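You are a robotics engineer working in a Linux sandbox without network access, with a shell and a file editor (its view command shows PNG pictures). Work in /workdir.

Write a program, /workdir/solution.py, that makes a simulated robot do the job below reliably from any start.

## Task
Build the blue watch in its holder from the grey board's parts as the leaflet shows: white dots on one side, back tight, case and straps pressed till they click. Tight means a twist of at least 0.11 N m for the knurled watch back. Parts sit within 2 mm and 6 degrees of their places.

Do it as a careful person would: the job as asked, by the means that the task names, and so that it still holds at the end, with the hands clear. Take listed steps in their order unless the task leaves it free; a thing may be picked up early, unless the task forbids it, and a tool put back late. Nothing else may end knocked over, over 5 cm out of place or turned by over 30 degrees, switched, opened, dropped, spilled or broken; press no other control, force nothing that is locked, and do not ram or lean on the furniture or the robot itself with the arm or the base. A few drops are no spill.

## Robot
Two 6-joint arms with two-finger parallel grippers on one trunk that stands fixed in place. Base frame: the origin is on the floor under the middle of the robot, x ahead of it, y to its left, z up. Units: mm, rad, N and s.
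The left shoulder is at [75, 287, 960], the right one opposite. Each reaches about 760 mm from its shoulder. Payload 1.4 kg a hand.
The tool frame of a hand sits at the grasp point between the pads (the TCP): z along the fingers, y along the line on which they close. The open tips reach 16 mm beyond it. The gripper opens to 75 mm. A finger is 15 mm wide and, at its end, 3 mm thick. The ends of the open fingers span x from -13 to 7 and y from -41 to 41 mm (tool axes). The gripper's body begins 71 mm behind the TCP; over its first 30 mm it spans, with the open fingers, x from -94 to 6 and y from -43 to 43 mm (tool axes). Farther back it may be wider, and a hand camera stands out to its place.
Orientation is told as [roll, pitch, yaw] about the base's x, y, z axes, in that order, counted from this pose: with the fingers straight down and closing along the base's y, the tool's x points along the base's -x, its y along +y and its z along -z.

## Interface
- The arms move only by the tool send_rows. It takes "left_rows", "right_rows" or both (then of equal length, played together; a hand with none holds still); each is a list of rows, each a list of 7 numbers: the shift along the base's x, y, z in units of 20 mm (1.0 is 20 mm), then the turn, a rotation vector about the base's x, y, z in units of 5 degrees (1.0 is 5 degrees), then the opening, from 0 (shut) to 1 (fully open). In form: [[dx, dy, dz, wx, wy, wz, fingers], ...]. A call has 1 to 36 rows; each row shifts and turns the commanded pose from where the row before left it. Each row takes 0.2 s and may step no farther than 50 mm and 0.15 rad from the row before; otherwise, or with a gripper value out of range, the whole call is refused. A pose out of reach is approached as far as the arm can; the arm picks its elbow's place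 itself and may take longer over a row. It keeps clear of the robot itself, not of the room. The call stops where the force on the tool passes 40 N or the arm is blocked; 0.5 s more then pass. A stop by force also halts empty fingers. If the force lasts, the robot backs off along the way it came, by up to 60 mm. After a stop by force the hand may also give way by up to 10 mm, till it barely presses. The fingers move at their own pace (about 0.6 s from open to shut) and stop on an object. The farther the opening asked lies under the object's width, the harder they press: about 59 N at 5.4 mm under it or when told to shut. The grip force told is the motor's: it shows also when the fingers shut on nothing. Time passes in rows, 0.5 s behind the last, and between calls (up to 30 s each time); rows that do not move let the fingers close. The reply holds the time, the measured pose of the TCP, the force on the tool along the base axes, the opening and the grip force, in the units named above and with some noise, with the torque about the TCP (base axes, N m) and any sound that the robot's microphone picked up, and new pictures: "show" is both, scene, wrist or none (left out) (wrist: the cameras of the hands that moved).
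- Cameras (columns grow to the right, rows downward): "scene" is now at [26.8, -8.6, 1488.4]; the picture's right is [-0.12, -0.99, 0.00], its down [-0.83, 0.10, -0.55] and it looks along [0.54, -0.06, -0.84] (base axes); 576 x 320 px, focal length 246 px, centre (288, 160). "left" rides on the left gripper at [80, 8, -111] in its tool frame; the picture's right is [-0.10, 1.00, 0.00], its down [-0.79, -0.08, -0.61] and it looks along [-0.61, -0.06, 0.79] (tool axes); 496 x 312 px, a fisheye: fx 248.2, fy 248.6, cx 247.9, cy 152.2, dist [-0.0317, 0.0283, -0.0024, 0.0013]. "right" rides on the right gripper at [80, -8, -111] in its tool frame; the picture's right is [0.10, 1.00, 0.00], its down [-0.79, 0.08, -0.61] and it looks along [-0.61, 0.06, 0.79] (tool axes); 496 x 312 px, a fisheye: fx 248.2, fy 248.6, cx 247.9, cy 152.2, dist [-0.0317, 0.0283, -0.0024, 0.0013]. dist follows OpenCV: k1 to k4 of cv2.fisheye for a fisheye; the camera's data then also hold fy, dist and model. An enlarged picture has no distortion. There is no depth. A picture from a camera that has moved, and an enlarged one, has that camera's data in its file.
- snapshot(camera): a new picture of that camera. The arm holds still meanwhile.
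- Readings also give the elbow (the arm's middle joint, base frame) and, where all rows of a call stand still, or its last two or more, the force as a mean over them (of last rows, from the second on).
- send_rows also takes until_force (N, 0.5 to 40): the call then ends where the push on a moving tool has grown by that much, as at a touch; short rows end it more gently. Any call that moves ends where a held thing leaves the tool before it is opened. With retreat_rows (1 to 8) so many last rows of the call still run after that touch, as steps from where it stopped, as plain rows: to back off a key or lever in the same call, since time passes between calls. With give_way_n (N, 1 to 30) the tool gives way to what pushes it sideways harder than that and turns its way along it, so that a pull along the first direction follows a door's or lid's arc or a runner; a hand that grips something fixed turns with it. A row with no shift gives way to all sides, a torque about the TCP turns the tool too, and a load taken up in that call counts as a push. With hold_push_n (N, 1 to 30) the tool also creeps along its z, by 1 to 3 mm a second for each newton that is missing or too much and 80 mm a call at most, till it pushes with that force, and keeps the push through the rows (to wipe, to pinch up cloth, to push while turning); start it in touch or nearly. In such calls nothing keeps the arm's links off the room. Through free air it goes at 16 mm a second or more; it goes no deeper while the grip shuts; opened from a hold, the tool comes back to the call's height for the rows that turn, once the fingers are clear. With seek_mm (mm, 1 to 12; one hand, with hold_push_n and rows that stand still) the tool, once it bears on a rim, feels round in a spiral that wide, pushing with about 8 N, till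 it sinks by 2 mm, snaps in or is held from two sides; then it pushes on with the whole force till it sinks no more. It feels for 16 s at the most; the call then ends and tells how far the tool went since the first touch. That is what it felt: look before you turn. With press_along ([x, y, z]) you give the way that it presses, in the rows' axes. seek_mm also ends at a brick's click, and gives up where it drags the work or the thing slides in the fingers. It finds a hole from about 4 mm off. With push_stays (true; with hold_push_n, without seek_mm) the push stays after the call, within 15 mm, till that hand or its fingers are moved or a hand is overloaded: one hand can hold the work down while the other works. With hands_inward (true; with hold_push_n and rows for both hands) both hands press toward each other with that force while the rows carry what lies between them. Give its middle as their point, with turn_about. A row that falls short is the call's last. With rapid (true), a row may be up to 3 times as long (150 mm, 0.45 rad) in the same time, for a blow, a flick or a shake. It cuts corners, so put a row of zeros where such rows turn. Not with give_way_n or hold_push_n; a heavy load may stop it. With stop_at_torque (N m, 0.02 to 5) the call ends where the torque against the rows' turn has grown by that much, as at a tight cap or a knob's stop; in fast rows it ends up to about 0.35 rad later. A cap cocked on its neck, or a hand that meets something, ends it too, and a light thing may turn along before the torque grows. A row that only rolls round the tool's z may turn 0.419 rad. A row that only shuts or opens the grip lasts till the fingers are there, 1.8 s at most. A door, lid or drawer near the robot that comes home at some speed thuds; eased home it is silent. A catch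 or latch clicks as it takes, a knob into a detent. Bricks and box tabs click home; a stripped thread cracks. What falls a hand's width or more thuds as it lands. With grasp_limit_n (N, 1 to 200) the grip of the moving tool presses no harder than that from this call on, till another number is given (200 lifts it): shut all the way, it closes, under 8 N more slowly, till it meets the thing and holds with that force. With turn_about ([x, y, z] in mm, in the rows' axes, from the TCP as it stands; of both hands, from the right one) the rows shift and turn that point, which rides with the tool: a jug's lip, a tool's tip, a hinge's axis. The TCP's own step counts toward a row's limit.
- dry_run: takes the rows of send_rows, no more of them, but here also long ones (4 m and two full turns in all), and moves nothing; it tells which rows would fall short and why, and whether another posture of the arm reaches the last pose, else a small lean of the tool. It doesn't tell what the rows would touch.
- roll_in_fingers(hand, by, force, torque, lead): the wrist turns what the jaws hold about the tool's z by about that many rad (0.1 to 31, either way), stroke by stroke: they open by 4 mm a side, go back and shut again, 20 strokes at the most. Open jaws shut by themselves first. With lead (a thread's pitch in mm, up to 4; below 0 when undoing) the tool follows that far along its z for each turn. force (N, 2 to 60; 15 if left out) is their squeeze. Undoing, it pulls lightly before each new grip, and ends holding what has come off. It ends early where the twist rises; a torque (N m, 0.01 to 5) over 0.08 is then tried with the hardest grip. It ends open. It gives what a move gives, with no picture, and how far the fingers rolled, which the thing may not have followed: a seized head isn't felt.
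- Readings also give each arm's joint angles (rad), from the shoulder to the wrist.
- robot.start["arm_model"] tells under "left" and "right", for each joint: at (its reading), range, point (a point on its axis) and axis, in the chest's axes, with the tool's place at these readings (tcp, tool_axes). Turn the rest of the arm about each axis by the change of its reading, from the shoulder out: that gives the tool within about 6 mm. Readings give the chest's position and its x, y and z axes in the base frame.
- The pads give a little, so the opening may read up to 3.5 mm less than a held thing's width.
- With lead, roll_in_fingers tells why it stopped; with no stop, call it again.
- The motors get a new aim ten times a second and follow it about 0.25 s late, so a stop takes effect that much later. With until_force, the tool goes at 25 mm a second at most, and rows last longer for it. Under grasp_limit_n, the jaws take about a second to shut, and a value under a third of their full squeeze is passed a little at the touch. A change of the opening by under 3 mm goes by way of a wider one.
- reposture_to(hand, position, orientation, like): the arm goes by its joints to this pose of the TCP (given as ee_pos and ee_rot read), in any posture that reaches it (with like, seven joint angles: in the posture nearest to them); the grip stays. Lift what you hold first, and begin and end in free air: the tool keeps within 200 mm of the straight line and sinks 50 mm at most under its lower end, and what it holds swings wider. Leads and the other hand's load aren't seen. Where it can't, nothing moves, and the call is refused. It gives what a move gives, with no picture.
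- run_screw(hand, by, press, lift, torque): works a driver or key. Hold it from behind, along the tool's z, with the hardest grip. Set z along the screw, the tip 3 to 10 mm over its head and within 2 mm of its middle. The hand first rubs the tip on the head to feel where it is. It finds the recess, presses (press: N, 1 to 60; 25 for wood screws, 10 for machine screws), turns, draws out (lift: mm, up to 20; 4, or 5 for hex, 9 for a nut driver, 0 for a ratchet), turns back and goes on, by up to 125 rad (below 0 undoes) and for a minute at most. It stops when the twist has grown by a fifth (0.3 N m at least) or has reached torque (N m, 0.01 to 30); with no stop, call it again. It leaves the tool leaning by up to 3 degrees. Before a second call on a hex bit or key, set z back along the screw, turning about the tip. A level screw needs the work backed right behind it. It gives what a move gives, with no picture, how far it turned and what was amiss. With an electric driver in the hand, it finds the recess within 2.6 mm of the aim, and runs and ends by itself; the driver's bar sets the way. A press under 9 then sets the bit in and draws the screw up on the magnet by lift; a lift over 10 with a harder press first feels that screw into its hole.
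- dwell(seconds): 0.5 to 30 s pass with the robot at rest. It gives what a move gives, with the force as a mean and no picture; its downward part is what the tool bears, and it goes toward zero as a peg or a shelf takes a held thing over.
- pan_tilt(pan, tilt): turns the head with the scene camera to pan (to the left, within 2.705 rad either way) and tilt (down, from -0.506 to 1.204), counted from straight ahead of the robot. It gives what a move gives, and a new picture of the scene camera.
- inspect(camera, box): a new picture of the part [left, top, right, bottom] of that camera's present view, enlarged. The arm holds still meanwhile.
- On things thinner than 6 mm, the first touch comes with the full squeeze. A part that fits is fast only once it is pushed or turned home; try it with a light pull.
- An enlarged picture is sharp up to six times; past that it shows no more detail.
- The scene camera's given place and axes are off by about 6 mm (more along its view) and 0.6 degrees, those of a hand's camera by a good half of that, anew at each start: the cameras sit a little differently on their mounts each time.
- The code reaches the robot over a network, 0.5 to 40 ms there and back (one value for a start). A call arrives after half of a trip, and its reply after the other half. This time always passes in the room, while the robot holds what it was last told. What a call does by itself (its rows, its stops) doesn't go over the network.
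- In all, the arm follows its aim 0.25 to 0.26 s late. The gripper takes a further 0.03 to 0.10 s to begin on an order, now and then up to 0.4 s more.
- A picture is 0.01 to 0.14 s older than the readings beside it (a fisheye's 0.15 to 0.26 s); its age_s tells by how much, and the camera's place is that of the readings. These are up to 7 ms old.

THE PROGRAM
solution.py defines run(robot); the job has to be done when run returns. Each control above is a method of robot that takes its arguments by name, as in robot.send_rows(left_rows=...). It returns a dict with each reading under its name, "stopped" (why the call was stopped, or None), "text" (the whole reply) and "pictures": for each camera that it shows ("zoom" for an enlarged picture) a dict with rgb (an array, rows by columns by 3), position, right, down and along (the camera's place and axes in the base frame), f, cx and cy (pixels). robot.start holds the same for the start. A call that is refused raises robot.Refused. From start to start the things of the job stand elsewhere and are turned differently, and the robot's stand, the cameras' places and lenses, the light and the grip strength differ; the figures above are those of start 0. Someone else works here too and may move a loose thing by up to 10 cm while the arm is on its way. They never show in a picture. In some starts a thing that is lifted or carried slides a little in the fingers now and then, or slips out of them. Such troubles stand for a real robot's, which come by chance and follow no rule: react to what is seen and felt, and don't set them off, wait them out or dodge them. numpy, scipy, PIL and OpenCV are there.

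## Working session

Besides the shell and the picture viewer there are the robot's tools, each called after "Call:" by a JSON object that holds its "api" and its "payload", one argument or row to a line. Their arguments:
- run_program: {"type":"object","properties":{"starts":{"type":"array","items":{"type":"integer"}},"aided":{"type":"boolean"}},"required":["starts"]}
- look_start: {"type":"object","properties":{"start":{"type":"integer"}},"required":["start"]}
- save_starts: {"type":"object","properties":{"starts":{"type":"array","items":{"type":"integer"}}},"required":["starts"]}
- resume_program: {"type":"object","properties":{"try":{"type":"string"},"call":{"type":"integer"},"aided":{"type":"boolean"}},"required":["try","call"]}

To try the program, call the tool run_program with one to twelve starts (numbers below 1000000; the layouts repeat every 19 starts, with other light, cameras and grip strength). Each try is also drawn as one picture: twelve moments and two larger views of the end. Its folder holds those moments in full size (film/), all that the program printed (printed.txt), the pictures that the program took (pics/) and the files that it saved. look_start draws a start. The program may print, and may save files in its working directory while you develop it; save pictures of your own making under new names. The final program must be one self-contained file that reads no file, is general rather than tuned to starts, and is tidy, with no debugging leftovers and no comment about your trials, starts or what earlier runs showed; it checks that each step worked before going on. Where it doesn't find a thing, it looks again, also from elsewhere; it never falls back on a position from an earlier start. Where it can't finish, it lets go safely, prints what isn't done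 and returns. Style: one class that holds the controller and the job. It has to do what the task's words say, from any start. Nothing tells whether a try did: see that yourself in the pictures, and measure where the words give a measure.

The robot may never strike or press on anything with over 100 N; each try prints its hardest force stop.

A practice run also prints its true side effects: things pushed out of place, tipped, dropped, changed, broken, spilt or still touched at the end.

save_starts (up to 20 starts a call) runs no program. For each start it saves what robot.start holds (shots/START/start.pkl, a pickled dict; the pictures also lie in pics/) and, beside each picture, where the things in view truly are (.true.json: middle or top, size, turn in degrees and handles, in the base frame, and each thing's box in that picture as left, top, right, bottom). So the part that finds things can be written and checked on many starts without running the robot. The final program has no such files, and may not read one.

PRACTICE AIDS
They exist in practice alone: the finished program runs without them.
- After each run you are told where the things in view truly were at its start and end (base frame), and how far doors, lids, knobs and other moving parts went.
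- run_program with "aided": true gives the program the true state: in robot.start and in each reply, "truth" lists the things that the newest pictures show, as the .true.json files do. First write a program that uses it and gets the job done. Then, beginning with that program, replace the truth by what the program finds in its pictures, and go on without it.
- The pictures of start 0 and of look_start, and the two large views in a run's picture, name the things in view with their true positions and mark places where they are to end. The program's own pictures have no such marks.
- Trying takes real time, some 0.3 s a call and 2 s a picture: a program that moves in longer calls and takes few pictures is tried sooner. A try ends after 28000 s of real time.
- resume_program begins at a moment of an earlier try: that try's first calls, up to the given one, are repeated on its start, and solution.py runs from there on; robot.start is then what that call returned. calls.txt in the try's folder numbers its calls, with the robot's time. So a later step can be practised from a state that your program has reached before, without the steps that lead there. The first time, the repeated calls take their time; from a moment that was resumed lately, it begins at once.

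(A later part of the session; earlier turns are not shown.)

```bash
cd /workdir && cat src/a_geometry.py src/b_shapes.py
```

```text
"""Builds the blue watch in its holder.

The scene camera finds the things roughly. The right hand brings each part to a spot that both
arms reach, and the left hand puts it into the holder. All fine work is steered by fitting the
known outlines of holder, parts and fingers to enlarged pictures of the hand cameras.
Lengths are in mm. Poses are 4 x 4 matrices; a thing's frame sits in the middle of its underside.
"""
from types import SimpleNamespace

import cv2
import numpy as np
from numpy.linalg import inv, norm
from scipy.spatial.transform import Rotation


# ---------------------------------------------------------------------------------- geometry

def pose(place=(0, 0, 0), yaw=0.0, pitch=0.0, roll=0.0):
    """A pose from a place and angles in degrees."""
    matrix = np.eye(4)
    matrix[:3, :3] = Rotation.from_euler('xyz', [roll, pitch, yaw], degrees=True).as_matrix()
    matrix[:3, 3] = place
    return matrix


def from_twist(twist):
    matrix = np.eye(4)
    matrix[:3, :3] = Rotation.from_rotvec(twist[3:]).as_matrix()
    matrix[:3, 3] = twist[:3]
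    return matrix


def difference(goal, start):
    """The shift and the rotation vector, in base axes, that lead from one pose to another."""
    turn = Rotation.from_matrix(goal[:3, :3] @ start[:3, :3].T).as_rotvec()
    return np.r_[goal[:3, 3] - start[:3, 3], turn]


def apply(matrix, points):
    return points @ np.swapaxes(matrix[..., :3, :3], -1, -2) + matrix[..., None, :3, 3]


def raised(matrix, height):
    return pose((0, 0, height)) @ matrix


def yaw_of(matrix):
    return np.degrees(np.arctan2(matrix[1, 0], matrix[0, 0]))


def tilt_of(matrix):
    return np.degrees(np.arccos(np.clip(matrix[2, 2], -1, 1)))


def levelled(matrix):
    return pose(matrix[:3, 3], yaw_of(matrix))


def lattice(*axes):
    return np.stack(np.meshgrid(*axes, indexing='ij'), -1).reshape(-1, len(axes)).astype(float)


def spread(reach, step):
    """Evenly spaced values from -reach to reach, zero among them."""
    count = int(round(reach / step))
    return np.arange(-count, count + 1) * step


# -------------------------------------------------------------------------------- kinematics

DOWN = pose(pitch=180)                      # the tool with its fingers straight down
ARM_BASE = {'left': np.array([60.0, 300, 960]), 'right': np.array([60.0, -300, 960])}
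SHOULDER, UPPER_ARM, FOREARM, ELBOW_BEND, WRIST = 20.0, 264.0, 252.2, 0.241, 74.0
WRIST_TO_TCP = np.array([44.0, 0, 166.4])
WRIST_LIMITS = np.array([1.536, 1.536, 2.059])


def forward(hand, q):
    """The tool's pose for the joints (azimuth, shoulder, elbow, wrist pitch, roll and yaw)."""
    pitch, forearm = q[1] + q[2] + q[3] - np.pi, q[1] + q[2] - ELBOW_BEND
    out = SHOULDER + UPPER_ARM * np.sin(q[1]) + FOREARM * np.sin(forearm) - WRIST * np.sin(pitch)
    up = UPPER_ARM * np.cos(q[1]) + FOREARM * np.cos(forearm) - WRIST * np.cos(pitch)
    wrist = from_twist(np.r_[out, 0, up, Rotation.from_euler('YXZ', [pitch, q[4], q[5]]).as_rotvec()])
    return pose(ARM_BASE[hand], np.degrees(q[0])) @ wrist @ DOWN @ pose(WRIST_TO_TCP)


def inverse(hand, tools):
    """The joints for one or many tool poses, and by how much the arm could stretch farther."""
    axes = tools[..., :3, :3]
    x, y, z = np.moveaxis(tools[..., :3, 3] - axes @ WRIST_TO_TCP - ARM_BASE[hand], -1, 0)
    azimuth = np.arctan2(y, x)
    cos, sin = np.cos(azimuth)[..., None], np.sin(azimuth)[..., None]
    axes = axes @ DOWN[:3, :3]
    ahead, across = cos * axes[..., 0, :] + sin * axes[..., 1, :], cos * axes[..., 1, :] - sin * axes[..., 0, :]
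    pitch = np.arctan2(ahead[..., 2], axes[..., 2, 2])
    roll, yaw = -np.arcsin(across[..., 2]), np.arctan2(across[..., 0], across[..., 1])
    out, up = np.hypot(x, y) - SHOULDER + WRIST * np.sin(pitch), z + WRIST * np.cos(pitch)
    span = np.hypot(out, up)
    bend = np.arccos(np.clip((span ** 2 - UPPER_ARM ** 2 - FOREARM ** 2) / (2 * UPPER_ARM * FOREARM), -1, 1))
    shoulder = np.arctan2(out, up) - np.arctan2(FOREARM * np.sin(bend), UPPER_ARM + FOREARM * np.cos(bend))
    elbow = bend + ELBOW_BEND
    q = np.stack([azimuth, shoulder, elbow, pitch + np.pi - shoulder - elbow, roll, yaw], -1)
    return q, UPPER_ARM + FOREARM - span


# ------------------------------------------------------------------------------------ shapes

def box(x, y, z, edges='tbv', colour=None):
    """A block over three ranges. Its edges that show: t(op), b(ottom), v(ertical)."""
    low, high = np.sort(np.array([x, y, z], float), 1).T
    return SimpleNamespace(radius=None, low=low, high=high, edges=edges, colour=colour)


def tube(radius, z, bore=0.0, at=(0, 0), edges='tbi', colour=None):
    """An upright cylinder. Its circles that show: t(op), b(ottom), i and j (the bore's top and bottom)."""
    at = np.array(at, float)
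    return SimpleNamespace(radius=radius, bore=bore, at=at, low=np.r_[at - radius, z[0]],
                           high=np.r_[at + radius, z[1]], edges=edges, colour=colour)


def distance(solids, points):
    """How far points lie outside a group of solids; below zero inside."""
    nearest = np.full(points.shape[:-1], np.inf)
    for solid in solids:
        gaps = np.maximum(solid.low - points, points - solid.high)
        if solid.radius:
            gaps[..., 0] = norm(points[..., :2] - solid.at, axis=-1) - solid.radius
            gaps[..., 1] = solid.bore - solid.radius - gaps[..., 0] if solid.bore else -np.inf
        nearest = np.minimum(nearest, norm(np.maximum(gaps, 0), axis=-1) + np.minimum(gaps.max(-1), 0))
    return nearest


def shadowed(solids, eye, points, margin):
    """Which points the solids, grown by a margin, hide from the eye."""
    rays = eye - points + 1e-9
    hidden = np.zeros(len(points), bool)
    for solid in solids:
        if solid.high[2] - solid.low[2] < 0.3:
            continue
        a, b = (solid.low - margin - points) / rays, (solid.high + margin - points) / rays
        enter, leave = np.maximum(np.minimum(a, b).max(1), 0), np.minimum(np.maximum(a, b).min(1), 1)
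        hit = leave > enter
        if solid.radius:
            start, way = points[:, :2] - solid.at, rays[:, :2]
            closest = np.clip(-(start * way).sum(1) / (way * way).sum(1), enter, leave)
            r0, r1, r2 = (norm(start + t[:, None] * way, axis=1) for t in (closest, enter, leave))
            hit &= (r0 < solid.radius + margin) & (np.maximum(r1, r2) > solid.bore - margin)
        hidden |= hit
    return hidden


def along_lines(lines, step):
    """Points along pairs of ends, each followed by its direction."""
    rows = [np.zeros((0, 6))]
    for a, b in np.array(lines, float):
        count = max(1, int(norm(b - a) / step))
        share = (np.arange(count)[:, None] + 0.5) / count
        rows.append(np.c_[a + share * (b - a), np.tile((b - a) / norm(b - a), (count, 1))])
    return np.vstack(rows)


def edge_points(solid, step):
    (x0, y0, z0), (x1, y1, z1) = solid.low, solid.high
    if solid.radius:
        circles = dict(t=(solid.radius, z1), b=(solid.radius, z0), i=(solid.bore, z1), j=(solid.bore, z0))
        rows = [np.zeros((0, 6))]
        for r, z in (circles[edge] for edge in solid.edges if circles[edge][0]):
            a = np.linspace(0, 2 * np.pi, max(16, int(2 * np.pi * r / step)), endpoint=False)
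            rows.append(np.c_[solid.at + r * np.c_[np.cos(a), np.sin(a)], a * 0 + z, -np.sin(a), np.cos(a), a * 0])
        return np.vstack(rows)
    corners = [(x0, y0), (x1, y0), (x1, y1), (x0, y1)]
    lines = []
    for a, b in zip(corners, corners[1:] + corners[:1]):
        kinds = dict(t=(a + (z1,), b + (z1,)), b=(a + (z0,), b + (z0,)), v=(a + (z0,), a + (z1,)))
        lines += [kinds[edge] for edge in solid.edges]
    return along_lines(lines, step)


def thinned(rows, count):
    return rows[np.unique(np.linspace(0, len(rows) - 1, count).astype(int))] if len(rows) else rows


def shape(colour, solids, step=1.0, marks=(), contrast=0.5, turns=True):
    """A rigid thing with the points at which it shows edges and colours.

    Each of its paints is a weight, a colour and points. Its own colour counts for it on its top
    faces and, by the given contrast, against it on the ground around it. Marks tell its ends apart.
    """
    low, high = np.min([s.low for s in solids], 0), np.max([s.high for s in solids], 0)
    border = 0.1 * (high - low)[:2].min()
    spots = lattice(*(np.linspace(a - 2 * border, b + 2 * border, 67) for a, b in zip(low[:2], high[:2])), [0])
    gap, coloured = np.full(len(spots), np.inf), np.zeros(len(spots), bool)
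    for solid in sorted(solids, key=lambda s: s.high[2]):
        outside = distance([solid], np.c_[spots[:, :2], np.full(len(spots), solid.high[2])])
        coloured[outside <= 0], spots[outside <= 0, 2] = solid.colour is None, solid.high[2]
        gap = np.minimum(gap, outside)
    around = (gap > border) & (gap < 2 * border)
    paints = [(1.0, colour, thinned(spots[coloured], 61)), (-contrast, colour, thinned(spots[around], 41))]
    paints += [(weight, name, np.array([place], float)) for weight, name, place in marks]
    return SimpleNamespace(solids=solids, edges=np.vstack([edge_points(s, step) for s in solids]), paints=paints,
                           low=low, high=high, size=(high - low)[:2].max(), turns=turns)


def strap(length, extras, marks):
    """A strap's frame sits in its slot, and it runs along -y."""
    return shape('blue', [box((-9.95, 9.95), (-5.85, 6.05), (0, 4.4)), box((-9.34, 9.34), (-length, -6.6), (0, 3), 't'),
                          box((-5.22, 5.22), (-2.2, 2.2), (4.4, 4.41), 't', 'other')] + extras, marks=marks)


def knurled_back(z):
    return [tube(18, (z, z + 2.4), edges=''), tube(20.68, (z + 2.56, z + 6.09), edges='tb'),
            tube(19.52, (z + 6.09, z + 7), edges='t'), tube(12.95, (z + 7, z + 7.01), edges='t')]


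ENDS = (-1, 1)
CORNERS = [(x, y) for x in ENDS for y in ENDS]
HOLES = np.arange(7) * 7 - 85.95
CASE = [tube(20.17, (4.19, 11.86), 18.57), tube(19.4, (0, 4.19), 18.57, edges=''),
        tube(18.57, (0, 1.32), 13.09, edges='i'), tube(13.09, (0, 1.22), edges='', colour='other'),
        tube(2.01, (9.54, 9.56), at=(0, -22.62), edges='t', colour='other'),
        *(box((-9.92, 9.92), (19.3 * y, 25.39 * y), (5.23, 9.54)) for y in ENDS),
        *(box((-7.95, 7.95), (25.39 * y, 35.38 * y), (4.45, 5.97)) for y in ENDS),
        *(box((-4.6, 4.6), (30.56 * y, 33.58 * y), (5.97, 10.43), 't', 'other') for y in ENDS)]
SHAPES = {
    'holder': shape('pale', [
        box((-34.63, 34.63), (-124, 124), (-1.7, 10.3), 't'), tube(27.03, (10.3, 13.44), edges='t'),
        tube(4.94, (10.3, 10.4), 3.56, (-22.1, -60.25), 'ti', 'other'),
        *(tube(2.93, (13.44, 15.7), at=(17.21 * x, 17.21 * y), edges='b') for x, y in CORNERS),
        *(tube(1.75, (15.7, 17.03), at=(17.21 * x, 17.21 * y), edges='t') for x, y in CORNERS),
        *(tube(1.6, (13.44, 24.2), at=(11.9 * x, 22.7 * y), edges='') for x, y in CORNERS),
        *(box((-5.98, 5.98), (23.5 * y, 35.38 * y), (10.3, 19.17), 'tv') for y in ENDS),
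        *(box((-5.43, 5.43), (40 * y, 119.4 * y), (10.3, 21.2)) for y in ENDS)], 1.5,
        [(0.1, 'dark', (-22.1 + 3 * x, -60.25 + 3 * y, 10.3)) for x, y in CORNERS]),
    'board': shape('pale', [
        box((-95, 95), (-125, 125), (0, 6), 't'), box((-93, -84), (28, 123), (6, 6.1), 't'),
        tube(12.5, (6, 14), at=(55.7, 0), edges='tb', colour='other')], 2.5, [(0.3, 'black', (55.7, 0, 14))]),
    'leaflet': shape('pale', [box((0, 325), (-210, 210), (-1, 0), 't')], 8.0),
    'bezel': shape('orange', [tube(21.02, (0.2, 4.94), 19.67), tube(19.67, (0, 0.7), 15.43, edges='i'),
                              tube(15.43, (0, 0.6), edges='', colour='other')], turns=False),
    'case': shape('blue', CASE, marks=[(0.15, 'pale', (0, -22.62, 9.6)), (-0.15, 'pale', (0, 22.62, 9.6))]),
    'display': shape('pale', [
        tube(17.52, (2.3, 3.3), edges='t'), tube(16, (0, 2.3), edges=''),
        box((-5.46, 7.92), (-13.09, 7.42), (3.3, 7.89), 't'), box((-6.36, 8.58), (7.42, 13.71), (3.3, 7.89), 't', 'other'),
        tube(3.8, (3.3, 7.69), at=(-10.77, -0.95), edges='t', colour='other'),
        *(tube(0.9, (3.3, 3.32), at=pad, edges='t', colour='other') for pad in ((-13, 5.66), (-7.67, 7.32)))],
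        marks=[(0.1, 'amber', (x, 10.5, 7.9)) for x in (-3, 1, 5)], contrast=0.0),
    'ring': shape('yellow', [tube(17.54, (0, 4.25), 15.93, edges='tbij')], turns=False),
    'back': shape('pale', knurled_back(0), contrast=0.0, turns=False),
    'closed case': shape('blue', CASE + knurled_back(9.56)),
    'buckle strap': strap(61.53, [tube(1.95, (3, 3.02), at=(0, -10.07), edges='t', colour='other'),
                                  box((-11.02, 11.02), (-74.26, -61.53), (0, 3.05), 't', 'other')],
                          [(0.15, 'pale', (0, -10.07, 3)), (-0.3, 'blue', (0, -70, 3))]),
    'holed strap': strap(99.64, [tube(1.21, (3, 3.02), at=(0, y), edges='t', colour='other') for y in HOLES],
                         [(0.08, 'dark', (0, y, 3)) for y in HOLES] + [(0.2, 'dark', (0, 0, 4.4))]),
}

# One finger's outline as its camera sees it, and three sections through the finger, in tool axes
# with y counted from the pad.
FINGER_OUTLINE = np.array([(7, 15.8, -31.2), (6.8, 7.66, -11.3), (6.7, 2.97, 15.2), (6.5, 1.75, 16.6),
                           (6, 0, 16), (-4.8, 0, 15.85), (-26.8, 0, -11)])
FINGER_SECTIONS = np.array([[(x, y, z) for x in (back, 6.5) for y in (0, thickness)]
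                            for back, thickness, z in ((-4.8, 3, 16), (-27, 7.7, -11), (-76, 32, -71))])


def on_fingers(points, width):
    """Points of one finger, mirrored onto both at this opening."""
    points = points + (0, width / 2, 0)
    return np.stack([points * (1, -1, 1), points])
```

```bash
cd /workdir && cat src/c_vision.py
```

```text
# ------------------------------------------------------------------------------------ vision

def ramp(value, low, high):
    return np.clip((value - low) / (high - low), 0, 1)


def camera_pose(picture):
    matrix = np.eye(4)
    matrix[:3, :3] = Rotation.from_matrix(np.c_[picture['right'], picture['down'], picture['along']]).as_matrix()
    matrix[:3, 3] = picture['position']
    return matrix


def make_view(picture, camera, gloom):
    """An enlarged picture with the pose of its camera. Gloom is the brightness under which colours fade."""
    image = picture['rgb'].astype(np.float32)
    return SimpleNamespace(image=image, smooth=cv2.GaussianBlur(image, (0, 0), 0.7), camera=camera, f=picture['f'],
                           centre=np.array([picture['cx'], picture['cy']]) - 0.5,
                           clear=np.ones(image.shape[:2], np.uint8), gloom=gloom, maps={})


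def project(view, points):
    """The pixels of points that are given in the camera's frame."""
    return view.centre + view.f * points[..., :2] / np.maximum(points[..., 2:], 1)


def pixels_per_mm(view, where):
    return view.f / norm(where[:3, 3] - view.camera[:3, 3])


def colour_map(image, colour, gloom):
    """How well each pixel shows a colour, from 0 to 1."""
    r, g, b = cv2.split(image)
    top, bottom = np.maximum(np.maximum(r, g), b), np.minimum(np.minimum(r, g), b)
    if colour == 'blue':
        return ramp((b - r) / (b + r + gloom), 0.15, 0.35)
    if colour == 'orange':
        lit = ramp((r - g) / (r + g + 15), 0.18, 0.26) * ramp(r - g, 40, 70)
        return np.maximum(lit, ramp((r - g) / (r + g + gloom), 0.3, 0.38))
    if colour == 'yellow':
        depth, hue = (g - b) / (g + b + gloom), g / (r + 1)
        faint = ramp(depth, 0.1, 0.22) * ramp(hue, 0.68, 0.76) * ramp(g, 40, 80)
        return np.maximum(faint, ramp(depth, 0.42, 0.55) * ramp(hue, 0.5, 0.6))
    if colour == 'amber':
        return ramp((r - b) / (r + b + gloom), 0.2, 0.4) * ramp(g / (r + 1), 0.5, 0.6)
    if colour == 'pale':
        return ramp(bottom / (top + 1), 0.45, 0.6) * ramp(top / gloom, 3.3, 5.3)
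    if colour == 'black':
        return 1 - ramp(top, 40, 70)
    return ramp(1 - top / (cv2.dilate(top, np.ones((7, 7))) + 1), 0.05, 0.3)


def feature_map(view, kind, blur):
    """A colour map, or for 'edges' each pixel's edge direction as a vector of twice its angle."""
    blur = max(0.7, round(blur * 2) / 2)
    if (kind, blur) not in view.maps:
        if kind == 'edges':
            image = cv2.GaussianBlur(view.image, (0, 0), blur) * (blur / 8)
            gx, gy = cv2.Sobel(image, -1, 1, 0), cv2.Sobel(image, -1, 0, 1)
            xx, xy, yy = (gx * gx).sum(2), (gx * gy).sum(2), (gy * gy).sum(2)
            found = np.dstack([xx - yy, 2 * xy]) * (view.clear / (xx + yy + 0.6 * view.gloom))[..., None]
        else:
            found = cv2.GaussianBlur(colour_map(view.smooth, kind, view.gloom) * view.clear, (0, 0), blur)
        view.maps[kind, blur] = found
    return view.maps[kind, blur]


def unhidden(view, thing, where, points, others):
    """Which of a thing's points neither it nor the other things hide."""
    seen = ~shadowed(thing.solids, (inv(where) @ view.camera)[:3, 3], points, -0.08)
    for other, place in others:
        seen &= ~shadowed(other.solids, (inv(place) @ view.camera)[:3, 3], apply(inv(place) @ where, points), 0.3)
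    return seen


def in_picture(view, pixels):
    height, width = view.clear.shape
    column, row = np.round(pixels).astype(int).T
    inside = (column > 4) & (column < width - 5) & (row > 4) & (row < height - 5)
    return inside & (view.clear[np.clip(row, 0, height - 1), np.clip(column, 0, width - 1)] > 0)


def edge_pixels(view, to_camera, edges):
    """The pixels of edge points and the edges' normals there."""
    pixels = project(view, apply(to_camera, edges[:, :3]))
    way = project(view, apply(to_camera, edges[:, :3] + 0.1 * edges[:, 3:])) - pixels
    return pixels, way[:, ::-1] * (-1, 1) / (norm(way, axis=1, keepdims=True) + 1e-9)


def scan(view, thing, where, shifts, grain, others=()):
    """Scores a thing at a pose under many shifts: up to 1 for its edges and 1 for its colours.

    Under small shifts only the points in the picture count, otherwise all that face the camera.
    """
    to_camera = inv(view.camera) @ where
    moves = (shifts @ view.camera[:3, :3]).T.astype(np.float32)
    blur = 0.4 * grain * pixels_per_mm(view, where)

    def counted(points):
        seen = unhidden(view, thing, where, points, others)
        return seen & in_picture(view, project(view, apply(to_camera, points))) if shifts.max() < 16 else seen

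    def sample(kind, points):
        x, y, z = apply(to_camera, points).T.astype(np.float32)[:, :, None] + moves[:, None]
        z = np.float32(view.f) / np.maximum(z, 1)
        column, row = view.centre.astype(np.float32)
        return cv2.remap(feature_map(view, kind, blur), x * z + column, y * z + row, cv2.INTER_LINEAR)

    scores = np.zeros(len(shifts))
    edges = thing.edges[counted(thing.edges[:, :3])]
    edges = edges if len(shifts) == 1 else thinned(edges, 200 if len(shifts) < 3000 else 100)
    if len(edges) > 15:
        x, y = edge_pixels(view, to_camera, edges)[1].T.astype(np.float32)
        found = sample('edges', edges[:, :3])
        scores += ((x * x - y * y) @ found[..., 0] + 2 * x * y @ found[..., 1]) / len(edges)
    for weight, colour, points in thing.paints:
        points = points[counted(points)]
        if weight and len(points):
            scores += weight * sample(colour, points).mean(0)
    return scores


def nearest_edges(view, pixels, normals, window):
    """How far along each normal the likeliest edge lies, and a weight for its strength."""
    steps = np.arange(-window - 2.0, window + 3)
    profile = 0
    for aside in (-1.5, 0, 1.5):
        at = (pixels + aside * normals[:, ::-1] * (1, -1))[:, None] + steps[:, None] * normals[:, None]
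        profile += cv2.remap(view.smooth, at.astype(np.float32), None, cv2.INTER_LINEAR, borderMode=cv2.BORDER_REPLICATE)
    slope = norm(profile[:, 2:] - profile[:, :-2], axis=2) / 3
    before, peak, after, steps = slope[:, :-2], slope[:, 1:-1], slope[:, 2:], steps[2:-2]
    weight = ((peak >= before) & (peak > after) & (peak > 4)) * peak / (peak + 15)
    best = np.arange(len(pixels)), (weight * np.exp(-0.5 * (steps / (0.8 * window)) ** 2)).argmax(1)
    fraction = 0.5 * (before - after)[best] / np.minimum((before - 2 * peak + after)[best], -1e-6)
    return steps[best[1]] + np.clip(fraction, -0.5, 0.5), weight[best]


def edge_misses(view, where, edges, window):
    """A row for each edge point in the picture: how its pixel moves with the pose, its miss, strength and scale."""
    to_camera, window = inv(view.camera) @ where, max(2, int(window * pixels_per_mm(view, where)))
    pixels, normals = edge_pixels(view, to_camera, edges)
    seen = in_picture(view, pixels)
    if seen.sum() < 15:
        return np.zeros((0, 9))
    points, pixels, normals = edges[seen, :3], pixels[seen], normals[seen]
    slopes = np.stack([((project(view, apply(to_camera, points + step)) - pixels) * normals).sum(1) * 100
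                       for step in np.eye(3) / 100], 1)
    miss, strength = nearest_edges(view, pixels, normals, window)
    return np.c_[slopes, np.cross(points, slopes), miss, strength, np.full(len(miss), max(0.35 * window, 0.7))]


def fit(views, thing, where, doubt, others=(), windows=(1.5, 1.0, 0.6, 0.4, 0.3)):
    """Moves a pose onto the pictures' edges. Doubt is how far it may be off: 3 lengths, 3 angles in degrees."""
    prior = np.diag(1 / (np.array(doubt) * ([1] * 3 + [np.pi / 180] * 3)) ** 2)
    total = np.zeros(6)
    for window in windows:
        visible = [thing.edges[unhidden(view, thing, where, thing.edges[:, :3], others)] for view in views]
        for _ in range(2):
            rows = np.vstack([edge_misses(view, where, edges, window) for view, edges in zip(views, visible)])
            slopes, (miss, strength, scale), change = rows[:, :6], rows[:, 6:].T, np.zeros(6)
            for _ in range(6):
                weights = 0.5 * strength / (1 + ((miss - slopes @ change) / scale) ** 2) ** 2
                change = np.linalg.solve(slopes.T * weights @ slopes + prior, slopes.T * weights @ miss - prior @ total)
            where, total = where @ from_twist(change), total + change
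    return where


def agreement(views, thing, where, others=()):
    return np.mean([scan(view, thing, where, np.zeros((1, 3)), 0.5, others)[0] for view in views])


def better(*findings):
    return max(findings, key=lambda finding: finding[1])


def search(views, thing, guesses, reach, doubt, others=(), tries=3):
    """The best pose within reach of the guesses, which differ in turn or height, and its score."""
    reach = np.broadcast_to(reach, 2)
    grain = max(np.sqrt(reach.prod()) / 80, min(reach.min() / 20, thing.size / 25), 0.5 / pixels_per_mm(views[0], guesses[0]), 0.4)
    shifts = lattice(spread(reach[0], grain), spread(reach[1], grain), [0])
    if reach.min() > 40:
        nearby = SimpleNamespace(solids=[], edges=thing.edges[:0],
                                 paints=[(1, thing.paints[0][1], lattice(spread(18, 6), spread(18, 6), [4]))])
        shifts = shifts[scan(views[0], nearby, guesses[0], shifts, grain) > 0.03]
        if len(shifts) < 2:
            return guesses[0], 0.0
    scores = np.array([sum(scan(view, thing, guess, shifts, grain, others) for view in views) for guess in guesses])
    best = guesses[0], 0.0
    for _ in range(tries):
        index, shift = np.unravel_index(scores.argmax(), scores.shape)
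        where = pose(shifts[shift]) @ guesses[index]
        alike = [norm(guess[:3, :3] - where[:3, :3]) < 0.8 and abs(guess[2, 3] - where[2, 3]) < 1.9 for guess in guesses]
        scores[np.ix_(alike, norm(shifts - shifts[shift], axis=1) < thing.size / 8)] = -np.inf
        where = fit(views, thing, where, doubt, others, [w for w in (2.5 * grain, 1.5 * grain, grain) if w > 1.5])
        where = fit(views, thing, where, doubt, others)
        best = better(best, (where, agreement(views, thing, where, others)))
    return best


def finger_shift(view, tool, width):
    """By how much, in tool axes, the camera sits off its assumed place, and the share of outline found."""
    edges = np.vstack([along_lines(list(zip(line, line[1:])), 1.0) for line in on_fingers(FINGER_OUTLINE, width)])
    fingers = SimpleNamespace(solids=[], edges=edges, paints=[])
    shifts = lattice(*[spread(10.5, 0.75)] * 3) @ tool[:3, :3].T
    where = pose(shifts[scan(view, fingers, tool, shifts, 1.0).argmax()]) @ tool
    where = fit([view], fingers, where, (3, 3, 3, 0.01, 0.01, 0.01), windows=(1.0, 0.6, 0.4, 0.4))
    return (inv(where) @ tool)[:3, 3], agreement([view], fingers, where)


def mask_fingers(view, tool, width):
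    for sections in on_fingers(FINGER_SECTIONS, width):
        pixels = project(view, apply(inv(view.camera) @ tool, sections))
        for piece in (pixels[:2], pixels[1:]):
            cv2.fillConvexPoly(view.clear, cv2.convexHull(np.round(piece).reshape(-1, 2).astype(np.int32)), 0)
    view.clear = cv2.erode(view.clear, np.ones((7, 7), np.uint8))
```

```bash
cd /workdir && sed -n 1,420p src/d_job.py
```

```text
# ----------------------------------------------------------------------------------- the job

def part(kind, width, tips, home, seat, entry, play, proud=0.0, press=None, grip=0.0, middle=0.0, turns=range(0, 360, 15)):
    """How a part is handled.

    kind: whether it 'lies' in the open, is 'sunk' in the case, 'clicks' or 'screws' home.
    width: between the fingers. tips: height of the fingertips over its underside. home: its rest
    on the board. seat: its pose in the holder. entry: the height over the seat at which it, or
    the fingers, meet the watch. play: how far off it may be let go. proud: how high it stands
    till it is pressed or screwed home. press: the height and the opening at which the fingertips
    press it. grip, middle: where along its y the left and the right hand take it. turns: the
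    angles from which it can be taken.
    """
    return SimpleNamespace(kind=kind, width=width, tips=tips, home=home and pose((*home, 14)), seat=seat, entry=entry,
                           play=play, proud=proud, press=press, grip=grip, middle=middle, turns=turns)


STRAP = dict(entry=4.7, play=0.35, proud=1.4, press=(4.4, 13.0), grip=-2.5, turns=(90, 270))
PARTS = {
    'bezel': part('lies', 42, 1.0, (55.5, 85), pose((0, 0, 13.44)), entry=3.5, play=0.8),
    'case': part('clicks', 40.3, 6.5, None, pose((0, 0, 15.15)), entry=3.8, play=0.5, proud=1.7, press=(11.9, 35.0),
                 turns=[a + b for a in (90, 270) for b in range(-40, 41, 10)]),
    'display': part('sunk', 35, 1.5, (55.5, -85), pose((0, 0, 16.1)), entry=10.6, play=0.45, press=(7.9, 0.0)),
    'ring': part('sunk', 35, 2.0, (-11.5, 85), pose((0, 0, 20.25)), entry=6.3, play=0.6, press=(4.2, 28.5)),
    'back': part('screws', 41.8, 2.8, (-11.5, 10), pose((0, 0, 24.71)), entry=2.3, play=0.4, proud=1.1),
    'buckle strap': part('clicks', 20, 0.8, (-12, -40), pose((0, -32.07, 21.15)), middle=-34, **STRAP),
    'holed strap': part('clicks', 20, 0.8, (-62, 20), pose((0, 32.07, 21.15), 180), middle=-45, **STRAP),
}
TWIST, PITCH = 0.15, 0.75           # N m asked for the back, and its thread's mm a turn
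HANDS = {'left': 'holder', 'right': 'board'}                            # what each arm takes its bearings from
PARKED = {'left': pose((260, 500, 980), 0, -10) @ DOWN, 'right': pose((220, -530, 980), -40, -10) @ DOWN}
TABLE = 780.0
FEET = {'holder': 1.7, 'board': 0.0}                                    # heights of their frames over the table
TABLE_IN_FRONT = 90.0               # from the holder's middle to the table's edge
CARRY_HEIGHT = TABLE + 62           # of the TCP: just over all that lies about, so that a slip does no harm
FULL_OPENING, SPARE = 75.0, 11.0    # the widest opening, and how much wider than a part the fingers go
TOUCH, HARDEST_PRESS = 7.0, 28.0    # N; the first is more than the joints' friction shows
STICTION = np.array([0.004, 0.009, 0.006, 0.006, 0.006, 0.005])         # how far each joint may trail its command
JOINT_SCATTER = np.array([0.004, 0.002, 0.002, 0.0015, 0.0015, 0.002])  # the first joint also has play
LYING_FLAT = (10, 10, 0.3, 0.2, 0.2, 10)
HAND_BODY = np.vstack([lattice([-94, -44, 6], [-43, 0, 43], [-71, -101]), lattice([60, 105], [-25, 25], [-90, -130])])


def hand_points(width):
    """Points on the fingers, the gripper's body and its camera."""
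    tips = np.vstack([FINGER_SECTIONS[0] + share * (FINGER_SECTIONS[1] - FINGER_SECTIONS[0]) for share in (0, 0.25, 0.5, 1)])
    return np.vstack([*on_fingers(np.vstack([tips, (tips[:2] + tips[2:4]) / 2]), width), HAND_BODY])


def grasp(name, along, turn, lean):
    """The tool's pose on a part. It leans about the line on which the fingers close, one corner lowest."""
    contact = np.clip(0.6 - lean / 4, -3.5, 4.8)
    low_corner = max((6 - contact) * -np.sin(np.radians(lean)), (contact + 4.8) * np.sin(np.radians(lean)))
    return pose((0, along, PARTS[name].tips + low_corner), turn, lean) @ DOWN @ pose((-contact, 0, -16))


def best_change(miss, slopes):
    """The joint change that takes a miss under 1 most surely, given that a joint which moves at all jumps."""
    best = np.inf, None
    for used in lattice(*[(0, 1)] * 6)[1:]:
        change = np.linalg.lstsq(slopes * used, miss, rcond=None)[0] * used
        scatter = used * (JOINT_SCATTER ** 2 + np.maximum(0.004 - np.abs(change), 0) ** 2)
        left = norm(miss - slopes @ change)
        best = min(best, (left ** 2 + scatter @ (slopes ** 2).sum(0) + 1000 * (left > 0.9), change), key=lambda found: found[0])
    return best[1]


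class WatchBuilder:
    """The controller of both arms and the job that they do."""

    def __init__(self, robot):
        self.robot, self.reply = robot, robot.start
        self.offsets = {hand: np.zeros(6) for hand in HANDS}        # true joint angles minus read ones
        self.mounts = {hand: inv(self.reading(hand)) @ camera_pose(robot.start['pictures'][hand]) for hand in HANDS}
        self.leads = {hand: np.zeros(6) for hand in HANDS}          # commanded joint angles minus read ones
        self.openings = {hand: FULL_OPENING for hand in HANDS}
        self.scene_picture = robot.start['pictures']['scene']
        self.edge = None                                            # x of the table's front edge
        self.places = {}                                            # poses of the things that lie about
        self.built = []                                             # the parts put into the holder
        self.case_shift = np.eye(4)                                 # how the case lies off its seat
        self.held = None                                            # the hand, its part and that part's pose in it
        self.clicked = False                                        # whether the newest part was heard to click

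    # ---- moving

    def call(self, control, **arguments):
        reply = getattr(self.robot, control)(**arguments)
        self.clicked |= any(word in str(reply.get('heard')) for word in ('snap', 'click'))
        if control != 'inspect':
            self.reply = reply
        return reply

    def reading(self, hand):
        """The tool's pose as read. The joint angles tell its turn more finely than its own reading does."""
        side, angles = 1 if hand == 'right' else -1, np.delete(self.reply[hand + '_joint angles'], 2)
        tool = forward(hand, (angles - (0, 0, 0, 0, np.pi / 2, 0)) * (side, 1, 1, 1, -side, -side))
        tool[:3, 3] = self.reply[hand + '_ee_pos']
        return tool

    def joints(self, hand):
        return inverse(hand, self.reading(hand))[0] + self.offsets[hand]

    def tool(self, hand):
        return forward(hand, self.joints(hand))

    def push(self, hand):
        """The force with which the tool bears down."""
        return self.reply[hand + '_wrist_force'][2]

    def correct(self, hand, change):
        """Takes up that the tool truly stands off its reckoned pose by a change."""
        self.offsets[hand] += inverse(hand, change @ self.tool(hand))[0] - self.joints(hand)

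    def send(self, hand, steps):
        """Sends steps (shifts and rotation vectors) as rows, and raises if they fail or the held part is lost."""
        rows = [[*(step[:3] / 20), *(np.degrees(step[3:]) / 5), self.openings[hand] / FULL_OPENING] for step in steps]
        for first in range(0, len(rows), 36):
            self.call('send_rows', show='none', **{hand + '_rows': np.array(rows[first:first + 36]).tolist()})
            if self.held and self.held.hand == hand and self.reply[hand + '_width'] < PARTS[self.held.name].width - 8:
                name, self.held = self.held.name, None
                raise RuntimeError(f'the {name} slipped out of the {hand} hand')
            if self.reply['stopped']:
                raise RuntimeError(f'the {hand} arm was {self.reply["stopped"]}')

    def follow(self, hand, path, pace=25.0, still=2):
        """Moves through joint angles. The command keeps the lead over the arm that it has now."""
        steps, last = [], forward(hand, self.joints(hand) - self.offsets[hand])
        for q in path:
            goal = forward(hand, q - self.offsets[hand])
            step = difference(goal, last)
            count = int(max(norm(step[:3]) / pace, norm(step[3:]) / 0.13)) + 1
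            steps, last = steps + [step / count] * count, goal
        self.send(hand, steps + [np.zeros(6)] * still)
        self.leads[hand] = np.clip(self.leads[hand] + path[-1] - self.joints(hand), -STICTION, STICTION)

    def move(self, hand, goal, pace=25.0, still=2):
        self.follow(hand, [inverse(hand, goal)[0]], pace, still)

    def rise(self, hand, height):
        """Goes straight up till the TCP is at least at a height."""
        start = self.tool(hand)
        for _ in range(4):
            if self.tool(hand)[2, 3] > height - 4:
                return
            self.move(hand, raised(start, height - start[2, 3]), pace=12, still=1)

    def travel(self, hand, goal):
        """Rises clear of the things, swings over by the joints and sinks to the goal."""
        self.rise(hand, CARRY_HEIGHT)
        start, above = self.tool(hand), raised(goal, max(CARRY_HEIGHT - goal[2, 3], 0))
        q0, q1 = self.joints(hand), inverse(hand, above)[0]
        path = []
        for share in np.linspace(0, 1, int(np.abs(q1 - q0).max() / 0.1) + 2)[1:]:
            between = forward(hand, q0 + share * (q1 - q0))
            lowest = start[2, 3] + share * (above[2, 3] - start[2, 3])
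            path.append(inverse(hand, raised(between, max(lowest - between[2, 3], 0)))[0])
        self.follow(hand, path, pace=40)
        self.settle(hand, above, 3, 4)
        if above[2, 3] > goal[2, 3] + 1:
            self.settle(hand, goal, 2.5, 2.5)

    def settle(self, hand, goal, sideways, upright, degrees=1.5, point=(0, 0, 16), above=0.0, tries=25):
        """Corrects the command until a point of the tool rests within the tolerances of its goal.

        The joints stick and then jump, so each step moves only those that promise a gain. With a
        height above, the point stops that much short, on the arc by which the shoulder alone
        would bring it down to the goal.
        """
        at = pose(point)
        scale = 1 / np.r_[sideways, sideways, upright, np.radians(degrees) * np.ones(3)]
        for count in range(tries + 1):
            q = self.joints(hand)
            now = forward(hand, q) @ at
            slopes = np.array([difference(forward(hand, q + step) @ at, now) * 1000 for step in np.eye(6) / 1000]).T
            miss = difference(goal @ at, now)
            if above:
                arc = slopes[:, 1] / slopes[2, 1] - np.eye(6)[2]
                miss, slopes = miss - arc * miss[2] + np.eye(6)[2] * above, slopes - np.outer(arc, slopes[2])
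            miss, slopes = miss * scale, slopes * scale[:, None]
            there = max(norm(miss[:2]), abs(miss[2]), norm(miss[3:])) < 1
            if there or count == tries:
                return there
            if self.push(hand) > TOUCH:
                self.move(hand, raised(self.tool(hand), self.push(hand)), still=1)
                return False
            change = best_change(miss, slopes)
            way, lead = np.sign(change), self.leads[hand]
            slack = np.maximum(0.6 * STICTION - way * lead, 0)
            self.follow(hand, [q + way * (slack + np.maximum(np.abs(change) - 0.003, 0.0015))], pace=8, still=1)

    def turn_shoulder(self, angle):
        """Lowers the left hand by its shoulder alone, which leaves the other joints stuck where they are."""
        self.follow('left', [self.joints('left') + np.eye(6)[1] * angle], still=1)

    def ease_off(self):
        """Takes a press back by the shoulder alone, till the left hand has come clear."""
        height = self.tool('left')[2, 3]
        for _ in range(12):
            if self.tool('left')[2, 3] > height + 3:
                break
            self.turn_shoulder(-0.025)

    def set_fingers(self, hand, opening):
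        self.openings[hand] = opening
        self.send(hand, [np.zeros(6)] * 3)

    def park(self, hand):
        if norm(self.tool(hand)[:3, 3] - PARKED[hand][:3, 3]) > 30:
            self.rise(hand, CARRY_HEIGHT + 40)
            self.travel(hand, PARKED[hand])

    # ---- looking

    def scene_view(self, centre, width):
        """The scene camera's enlarged picture, so many of its pixels wide, around a point."""
        whole = self.scene_picture
        size = np.array(whole['rgb'].shape[1::-1])
        x, y, z = apply(inv(camera_pose(whole)), np.array([centre], float))[0]
        extent = size * width / size[0]
        corner = np.clip(np.array([whole['cx'], whole['cy']]) + whole['f'] * np.array([x, y]) / z - extent / 2, 0, size - extent)
        picture = self.call('inspect', camera='scene', box=np.r_[corner, corner + extent].tolist())['pictures']['zoom']
        return make_view(picture, camera_pose(picture), 15)

    def hand_view(self, hand, centre, radius, masked=True):
        """A hand camera's enlarged picture of a ball around a point."""
        whole, tool = self.robot.start['pictures'][hand], self.tool(hand)
        camera = tool @ self.mounts[hand]
        size = np.array(whole['rgb'].shape[1::-1])
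        ray = apply(inv(camera), np.array([centre], float))[0]
        aside = ray[:2] / norm(ray[:2]) * np.arctan2(norm(ray[:2]), ray[2])
        extent = np.clip(2 * whole['f'] * np.arctan(radius / norm(ray)), size[0] / 6, size[1])
        corner = np.clip(np.array([whole['cx'], whole['cy']]) + whole['f'] * aside - extent / 2, 0, size - extent)
        picture = self.call('inspect', camera=hand, box=np.r_[corner, corner + extent].tolist())['pictures']['zoom']
        view = make_view(picture, camera, 5)
        if masked:
            mask_fingers(view, tool, self.reply[hand + '_width'])
        return view

    def seat(self, name):
        """Where a part belongs: the bezel and the case in the holder, the others on the case as it lies."""
        return self.places['holder'] @ (np.eye(4) if name == 'bezel' else self.case_shift) @ PARTS[name].seat

    def things(self, without=()):
        """The shapes and poses of all that lies on the table or in the holder."""
        poses = {**self.places, **{name: self.seat(name) for name in self.built}}
        return [(SHAPES[name], where) for name, where in poses.items() if name not in without]

    def hiding(self, where, *names):
        """The parts, other than the named ones, that may hide a thing at a pose."""
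        others = [(thing, place) for thing, place in self.things((*names, 'board', 'leaflet', 'holder'))
                  if norm(place[:2, 3] - where[:2, 3]) < 150]
        if self.held and self.held.name not in names:
            others.append((SHAPES[self.held.name], self.tool(self.held.hand) @ self.held.pose))
        return others

    def survey(self):
        """Finds the holder, the board and the leaflet with the scene camera."""
        for hand in HANDS:
            self.park(hand)
        for pan, tilt, width in ((0, 1.05, 330), (0, 0.95, 420), (0.4, 1.0, 420), (-0.4, 1.0, 420)):
            self.scene_picture = self.call('pan_tilt', pan=pan, tilt=tilt)['pictures']['scene']
            centre = apply(pose(yaw=np.degrees(pan)), np.array([[520, 0, TABLE]]))[0]
            views = [self.scene_view(centre, width)]
            found = {name: search(views, SHAPES[name], [pose(centre + (0, 0, foot), yaw) for yaw in range(0, 360, 6)],
                                  (200, 400), LYING_FLAT, tries=4) for name, foot in FEET.items()}
            if min(score for _, score in found.values()) > 1.4:
                self.places.update({name: levelled(where) for name, (where, _) in found.items()})
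                holder = self.places['holder'][:3, 3]
                guesses = [pose(holder + (90, 90, 0), yaw, -54) for yaw in spread(24, 4)]
                self.places['leaflet'] = search(views, SHAPES['leaflet'], guesses, (100, 200), (10, 10, 0.3, 2, 2, 10))[0]
                self.edge = self.edge or holder[0] - TABLE_IN_FRONT
                return
        raise RuntimeError('the holder and the board are not to be seen')

    def ground(self, place):
        """The height of what lies under a place: the table, the board or the holder's plate."""
        for name in FEET:
            plate, (x, y, _) = SHAPES[name].solids[0], apply(inv(self.places[name]), np.array([place], float))[0]
            if abs(x) < plate.high[0] and abs(y) < plate.high[1]:
                return TABLE + FEET[name] + plate.high[2]
        return TABLE

    def register(self, hand, name, view, reach, turn=0):
        """Corrects an arm's joint offsets by its camera's view of the holder or the board; tells if it saw it."""
        known = self.places[name]
        leans = spread(turn / 2, 4) if turn > 6 else [0]
        guesses = [known @ pose((0, 0, z), yaw, pitch, roll)
                   for z in spread(reach / 4, 5) for yaw in spread(turn, 2.5) for pitch in leans for roll in leans]
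        where, score = search([view], SHAPES[name], guesses, reach, (reach,) * 3 + (turn + 1,) * 3, self.hiding(known), 2 + int(turn / 2))
        if score > 1.3:
            self.correct(hand, known @ inv(where))
            view.camera = known @ inv(where) @ view.camera
        return score > 1.3

    def overlook(self, hand):
        """Brings a hand's camera high over the holder or the board."""
        centre = self.places[HANDS[hand]][:3, 3]
        yaw = -60 if hand == 'left' else np.degrees(np.arctan2(*(centre - ARM_BASE[hand])[1::-1]))
        self.travel(hand, pose(centre + (0, 0, 120), yaw) @ pose((-45, 0, 0), pitch=-20) @ DOWN)

    def calibrate(self, hand):
        """Learns where a hand's camera sits against its fingers, and where the arm truly is."""
        self.offsets[hand], self.openings[hand] = np.zeros(6), 45.0
        self.overlook(hand)
        for aside in (30, -60, 30):
            tool = self.tool(hand)
            view = self.hand_view(hand, apply(tool, np.array([[0, 0, 2]]))[0], 42, masked=False)
            shift, score = finger_shift(view, tool, self.reply[hand + '_width'])
            if score > 0.55:
                self.mounts[hand] = pose(shift) @ self.mounts[hand]
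                break
            self.travel(hand, pose((0, aside, 0)) @ tool)
        else:
            raise RuntimeError(f'the {hand} fingers are not to be seen')
        for turn in (5, 9, 12):
            if self.register(hand, HANDS[hand], self.hand_view(hand, self.places[HANDS[hand]][:3, 3], 190), 40, turn):
                return self.park(hand)
        raise RuntimeError(f'the {hand} camera does not find the {HANDS[hand]}')

    def table_views(self):
        """Pictures of the table with their middles: first from the scene camera, then from each hand."""
        board = self.places['board'][:3, 3]
        for aside in (0, 300, -250):
            yield self.scene_view(board + (0, aside, 0), 192), board + (0, aside, 0)
        for hand, name in HANDS.items():
            self.overlook(hand)
            view = self.hand_view(hand, self.places[name][:3, 3], 250)
            self.park(hand)
            yield view, np.r_[board[0], self.places[name][1, 3], TABLE]

    def spot_on_rests(self):
        """Notes the parts that lie on their rests on the board, and forgets where the others were."""
        views = [self.scene_view(self.places['board'][:3, 3], 192)]
        for name, spec in PARTS.items():
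            self.places.pop(name, None)
            if spec.home is not None and name not in self.built:
                where, score = search(views, SHAPES[name], [self.places['board'] @ spec.home], 8, LYING_FLAT, tries=1)
                if score > 1.1:
                    self.places[name] = levelled(where)

    def spot(self, name):
        """Looks for a part anywhere on the table in front of the board's far edge."""
        thing, best = SHAPES[name], (None, 0.0)
        for view, middle in self.table_views():
            guesses = [pose(middle + (-10, 0, 3), yaw) for yaw in (range(0, 360, 10) if thing.turns else [0])]
            where, score = search([view], thing, guesses, (155, 290), LYING_FLAT, tries=5)
            ray = where[:3, 3] - view.camera[:3, 3]
            best = better(best, (pose(ray * (self.ground(where[:3, 3]) - where[2, 3]) / ray[2]) @ levelled(where), score))
            if score > 1.35:
                break
        if best[1] > 1.0:
            self.places[name] = best[0]

    def see(self, hand, name, reach):
        """Measures a lying part with a hand's camera. One that lies flat also tells the arm its height."""
        thing, known = SHAPES[name], self.places[name]
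        others = self.hiding(known, name)
        views = [self.hand_view(hand, apply(known, (thing.low + thing.high)[None] / 2)[0], thing.size / 2 + reach + 5)]
        yaws = spread(0.6 * reach, 5) if thing.turns else [0]
        guesses = [known @ pose((0, 0, z), yaw) for z in spread(reach / 4, 4) for yaw in yaws]
        where, score = search(views, thing, guesses, reach, (5, 5, 5, 3, 3, 5), others)
        if score < 1.5 and reach > 10:
            guesses = [levelled(known) @ pose((0, 0, z), yaw, pitch, roll) for z in (-6, 0, 6) for yaw in yaws
                       for pitch in spread(12, 12) for roll in spread(12, 12)]
            where, score = better((where, score), search(views, thing, guesses, reach, (5, 5, 5, 8, 8, 5), others, 6))
        if score < 1.15:
            raise RuntimeError(f'the {name} is not where it was')
        if tilt_of(where) < 3.5:
            lift = pose((0, 0, known[2, 3] - where[2, 3]))
            self.correct(hand, lift)
            where = lift @ levelled(where)
        self.places[name] = where

    def see_held(self, view):
        """Measures the pose of the held part in the fingers; tells if it saw it."""
        thing, tool = SHAPES[self.held.name], self.tool(self.held.hand)
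        known = tool @ self.held.pose
        where, score = search([view], thing, [known], 2.5, (2, 2, 2, 2, 2, 2), tries=1)
        if score < 1.3:
            pivot = tool @ pose((0, 0, 14))
            guesses = [pivot @ pose((0, 0, z), pitch=lean) @ inv(pivot) @ known for z in spread(4, 2) for lean in spread(20, 5)]
            where, score = better((where, score), search([view], thing, guesses, 10, (3, 3, 3, 4, 4, 4)))
        if score > 0.9:
            self.held.pose = inv(tool) @ where
        return score > 0.9

    def see_watch(self, name, reach):
        """Looks at a part's seat, and measures the holder, the case in it and a held part in that one picture."""
        centre = (self.seat(name) + self.seat('case'))[:3, 3] / 2
        if self.held:
            centre[2] = (self.tool('left') @ self.held.pose)[2, 3] - 4
        view = self.hand_view('left', centre, 62)
        if not self.register('left', 'holder', view, reach):
            raise RuntimeError('the holder is not where it was')
        if self.held and not self.see_held(view):
            raise RuntimeError(f'the {name} does not sit in the fingers as it should')
        if 'case' in self.built and name != 'case':
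            seat = inv(self.places['holder']) @ self.seat('case')
            seat = self.places['holder'] @ pose((*seat[:2, 3], PARTS['case'].seat[2, 3]), yaw_of(seat))
            shape_name, left_out = ('closed case', ('case', 'back')) if 'strap' in name else ('case', ('case',))
            where = fit([view], SHAPES[shape_name], seat, (0.7, 0.7, 0.2, 0.15, 0.15, 1), self.hiding(seat, *left_out))
            self.case_shift = inv(self.places['holder']) @ where @ inv(PARTS['case'].seat)
        return view

    # ---- planning

    def strain(self, hand, tools):
        """A cost for each tool pose that grows toward the end of the arm's reach and of the wrist's range."""
        cost = 0
        for height in (0, 40):
            q, spare = inverse(hand, raised(tools, height))
            room = (WRIST_LIMITS - np.abs(q - self.offsets[hand])[..., 3:]).min(-1)
            cost = np.maximum(cost, np.where((spare < 5) | (room < 0.05), np.inf,
                                             4 * ramp(spare, 25, 5) ** 2 + 4 * ramp(room, 0.3, 0.05) ** 2))
        return cost

    def clearance(self, points, without):
        """For each set of points, the least distance to the things."""
```

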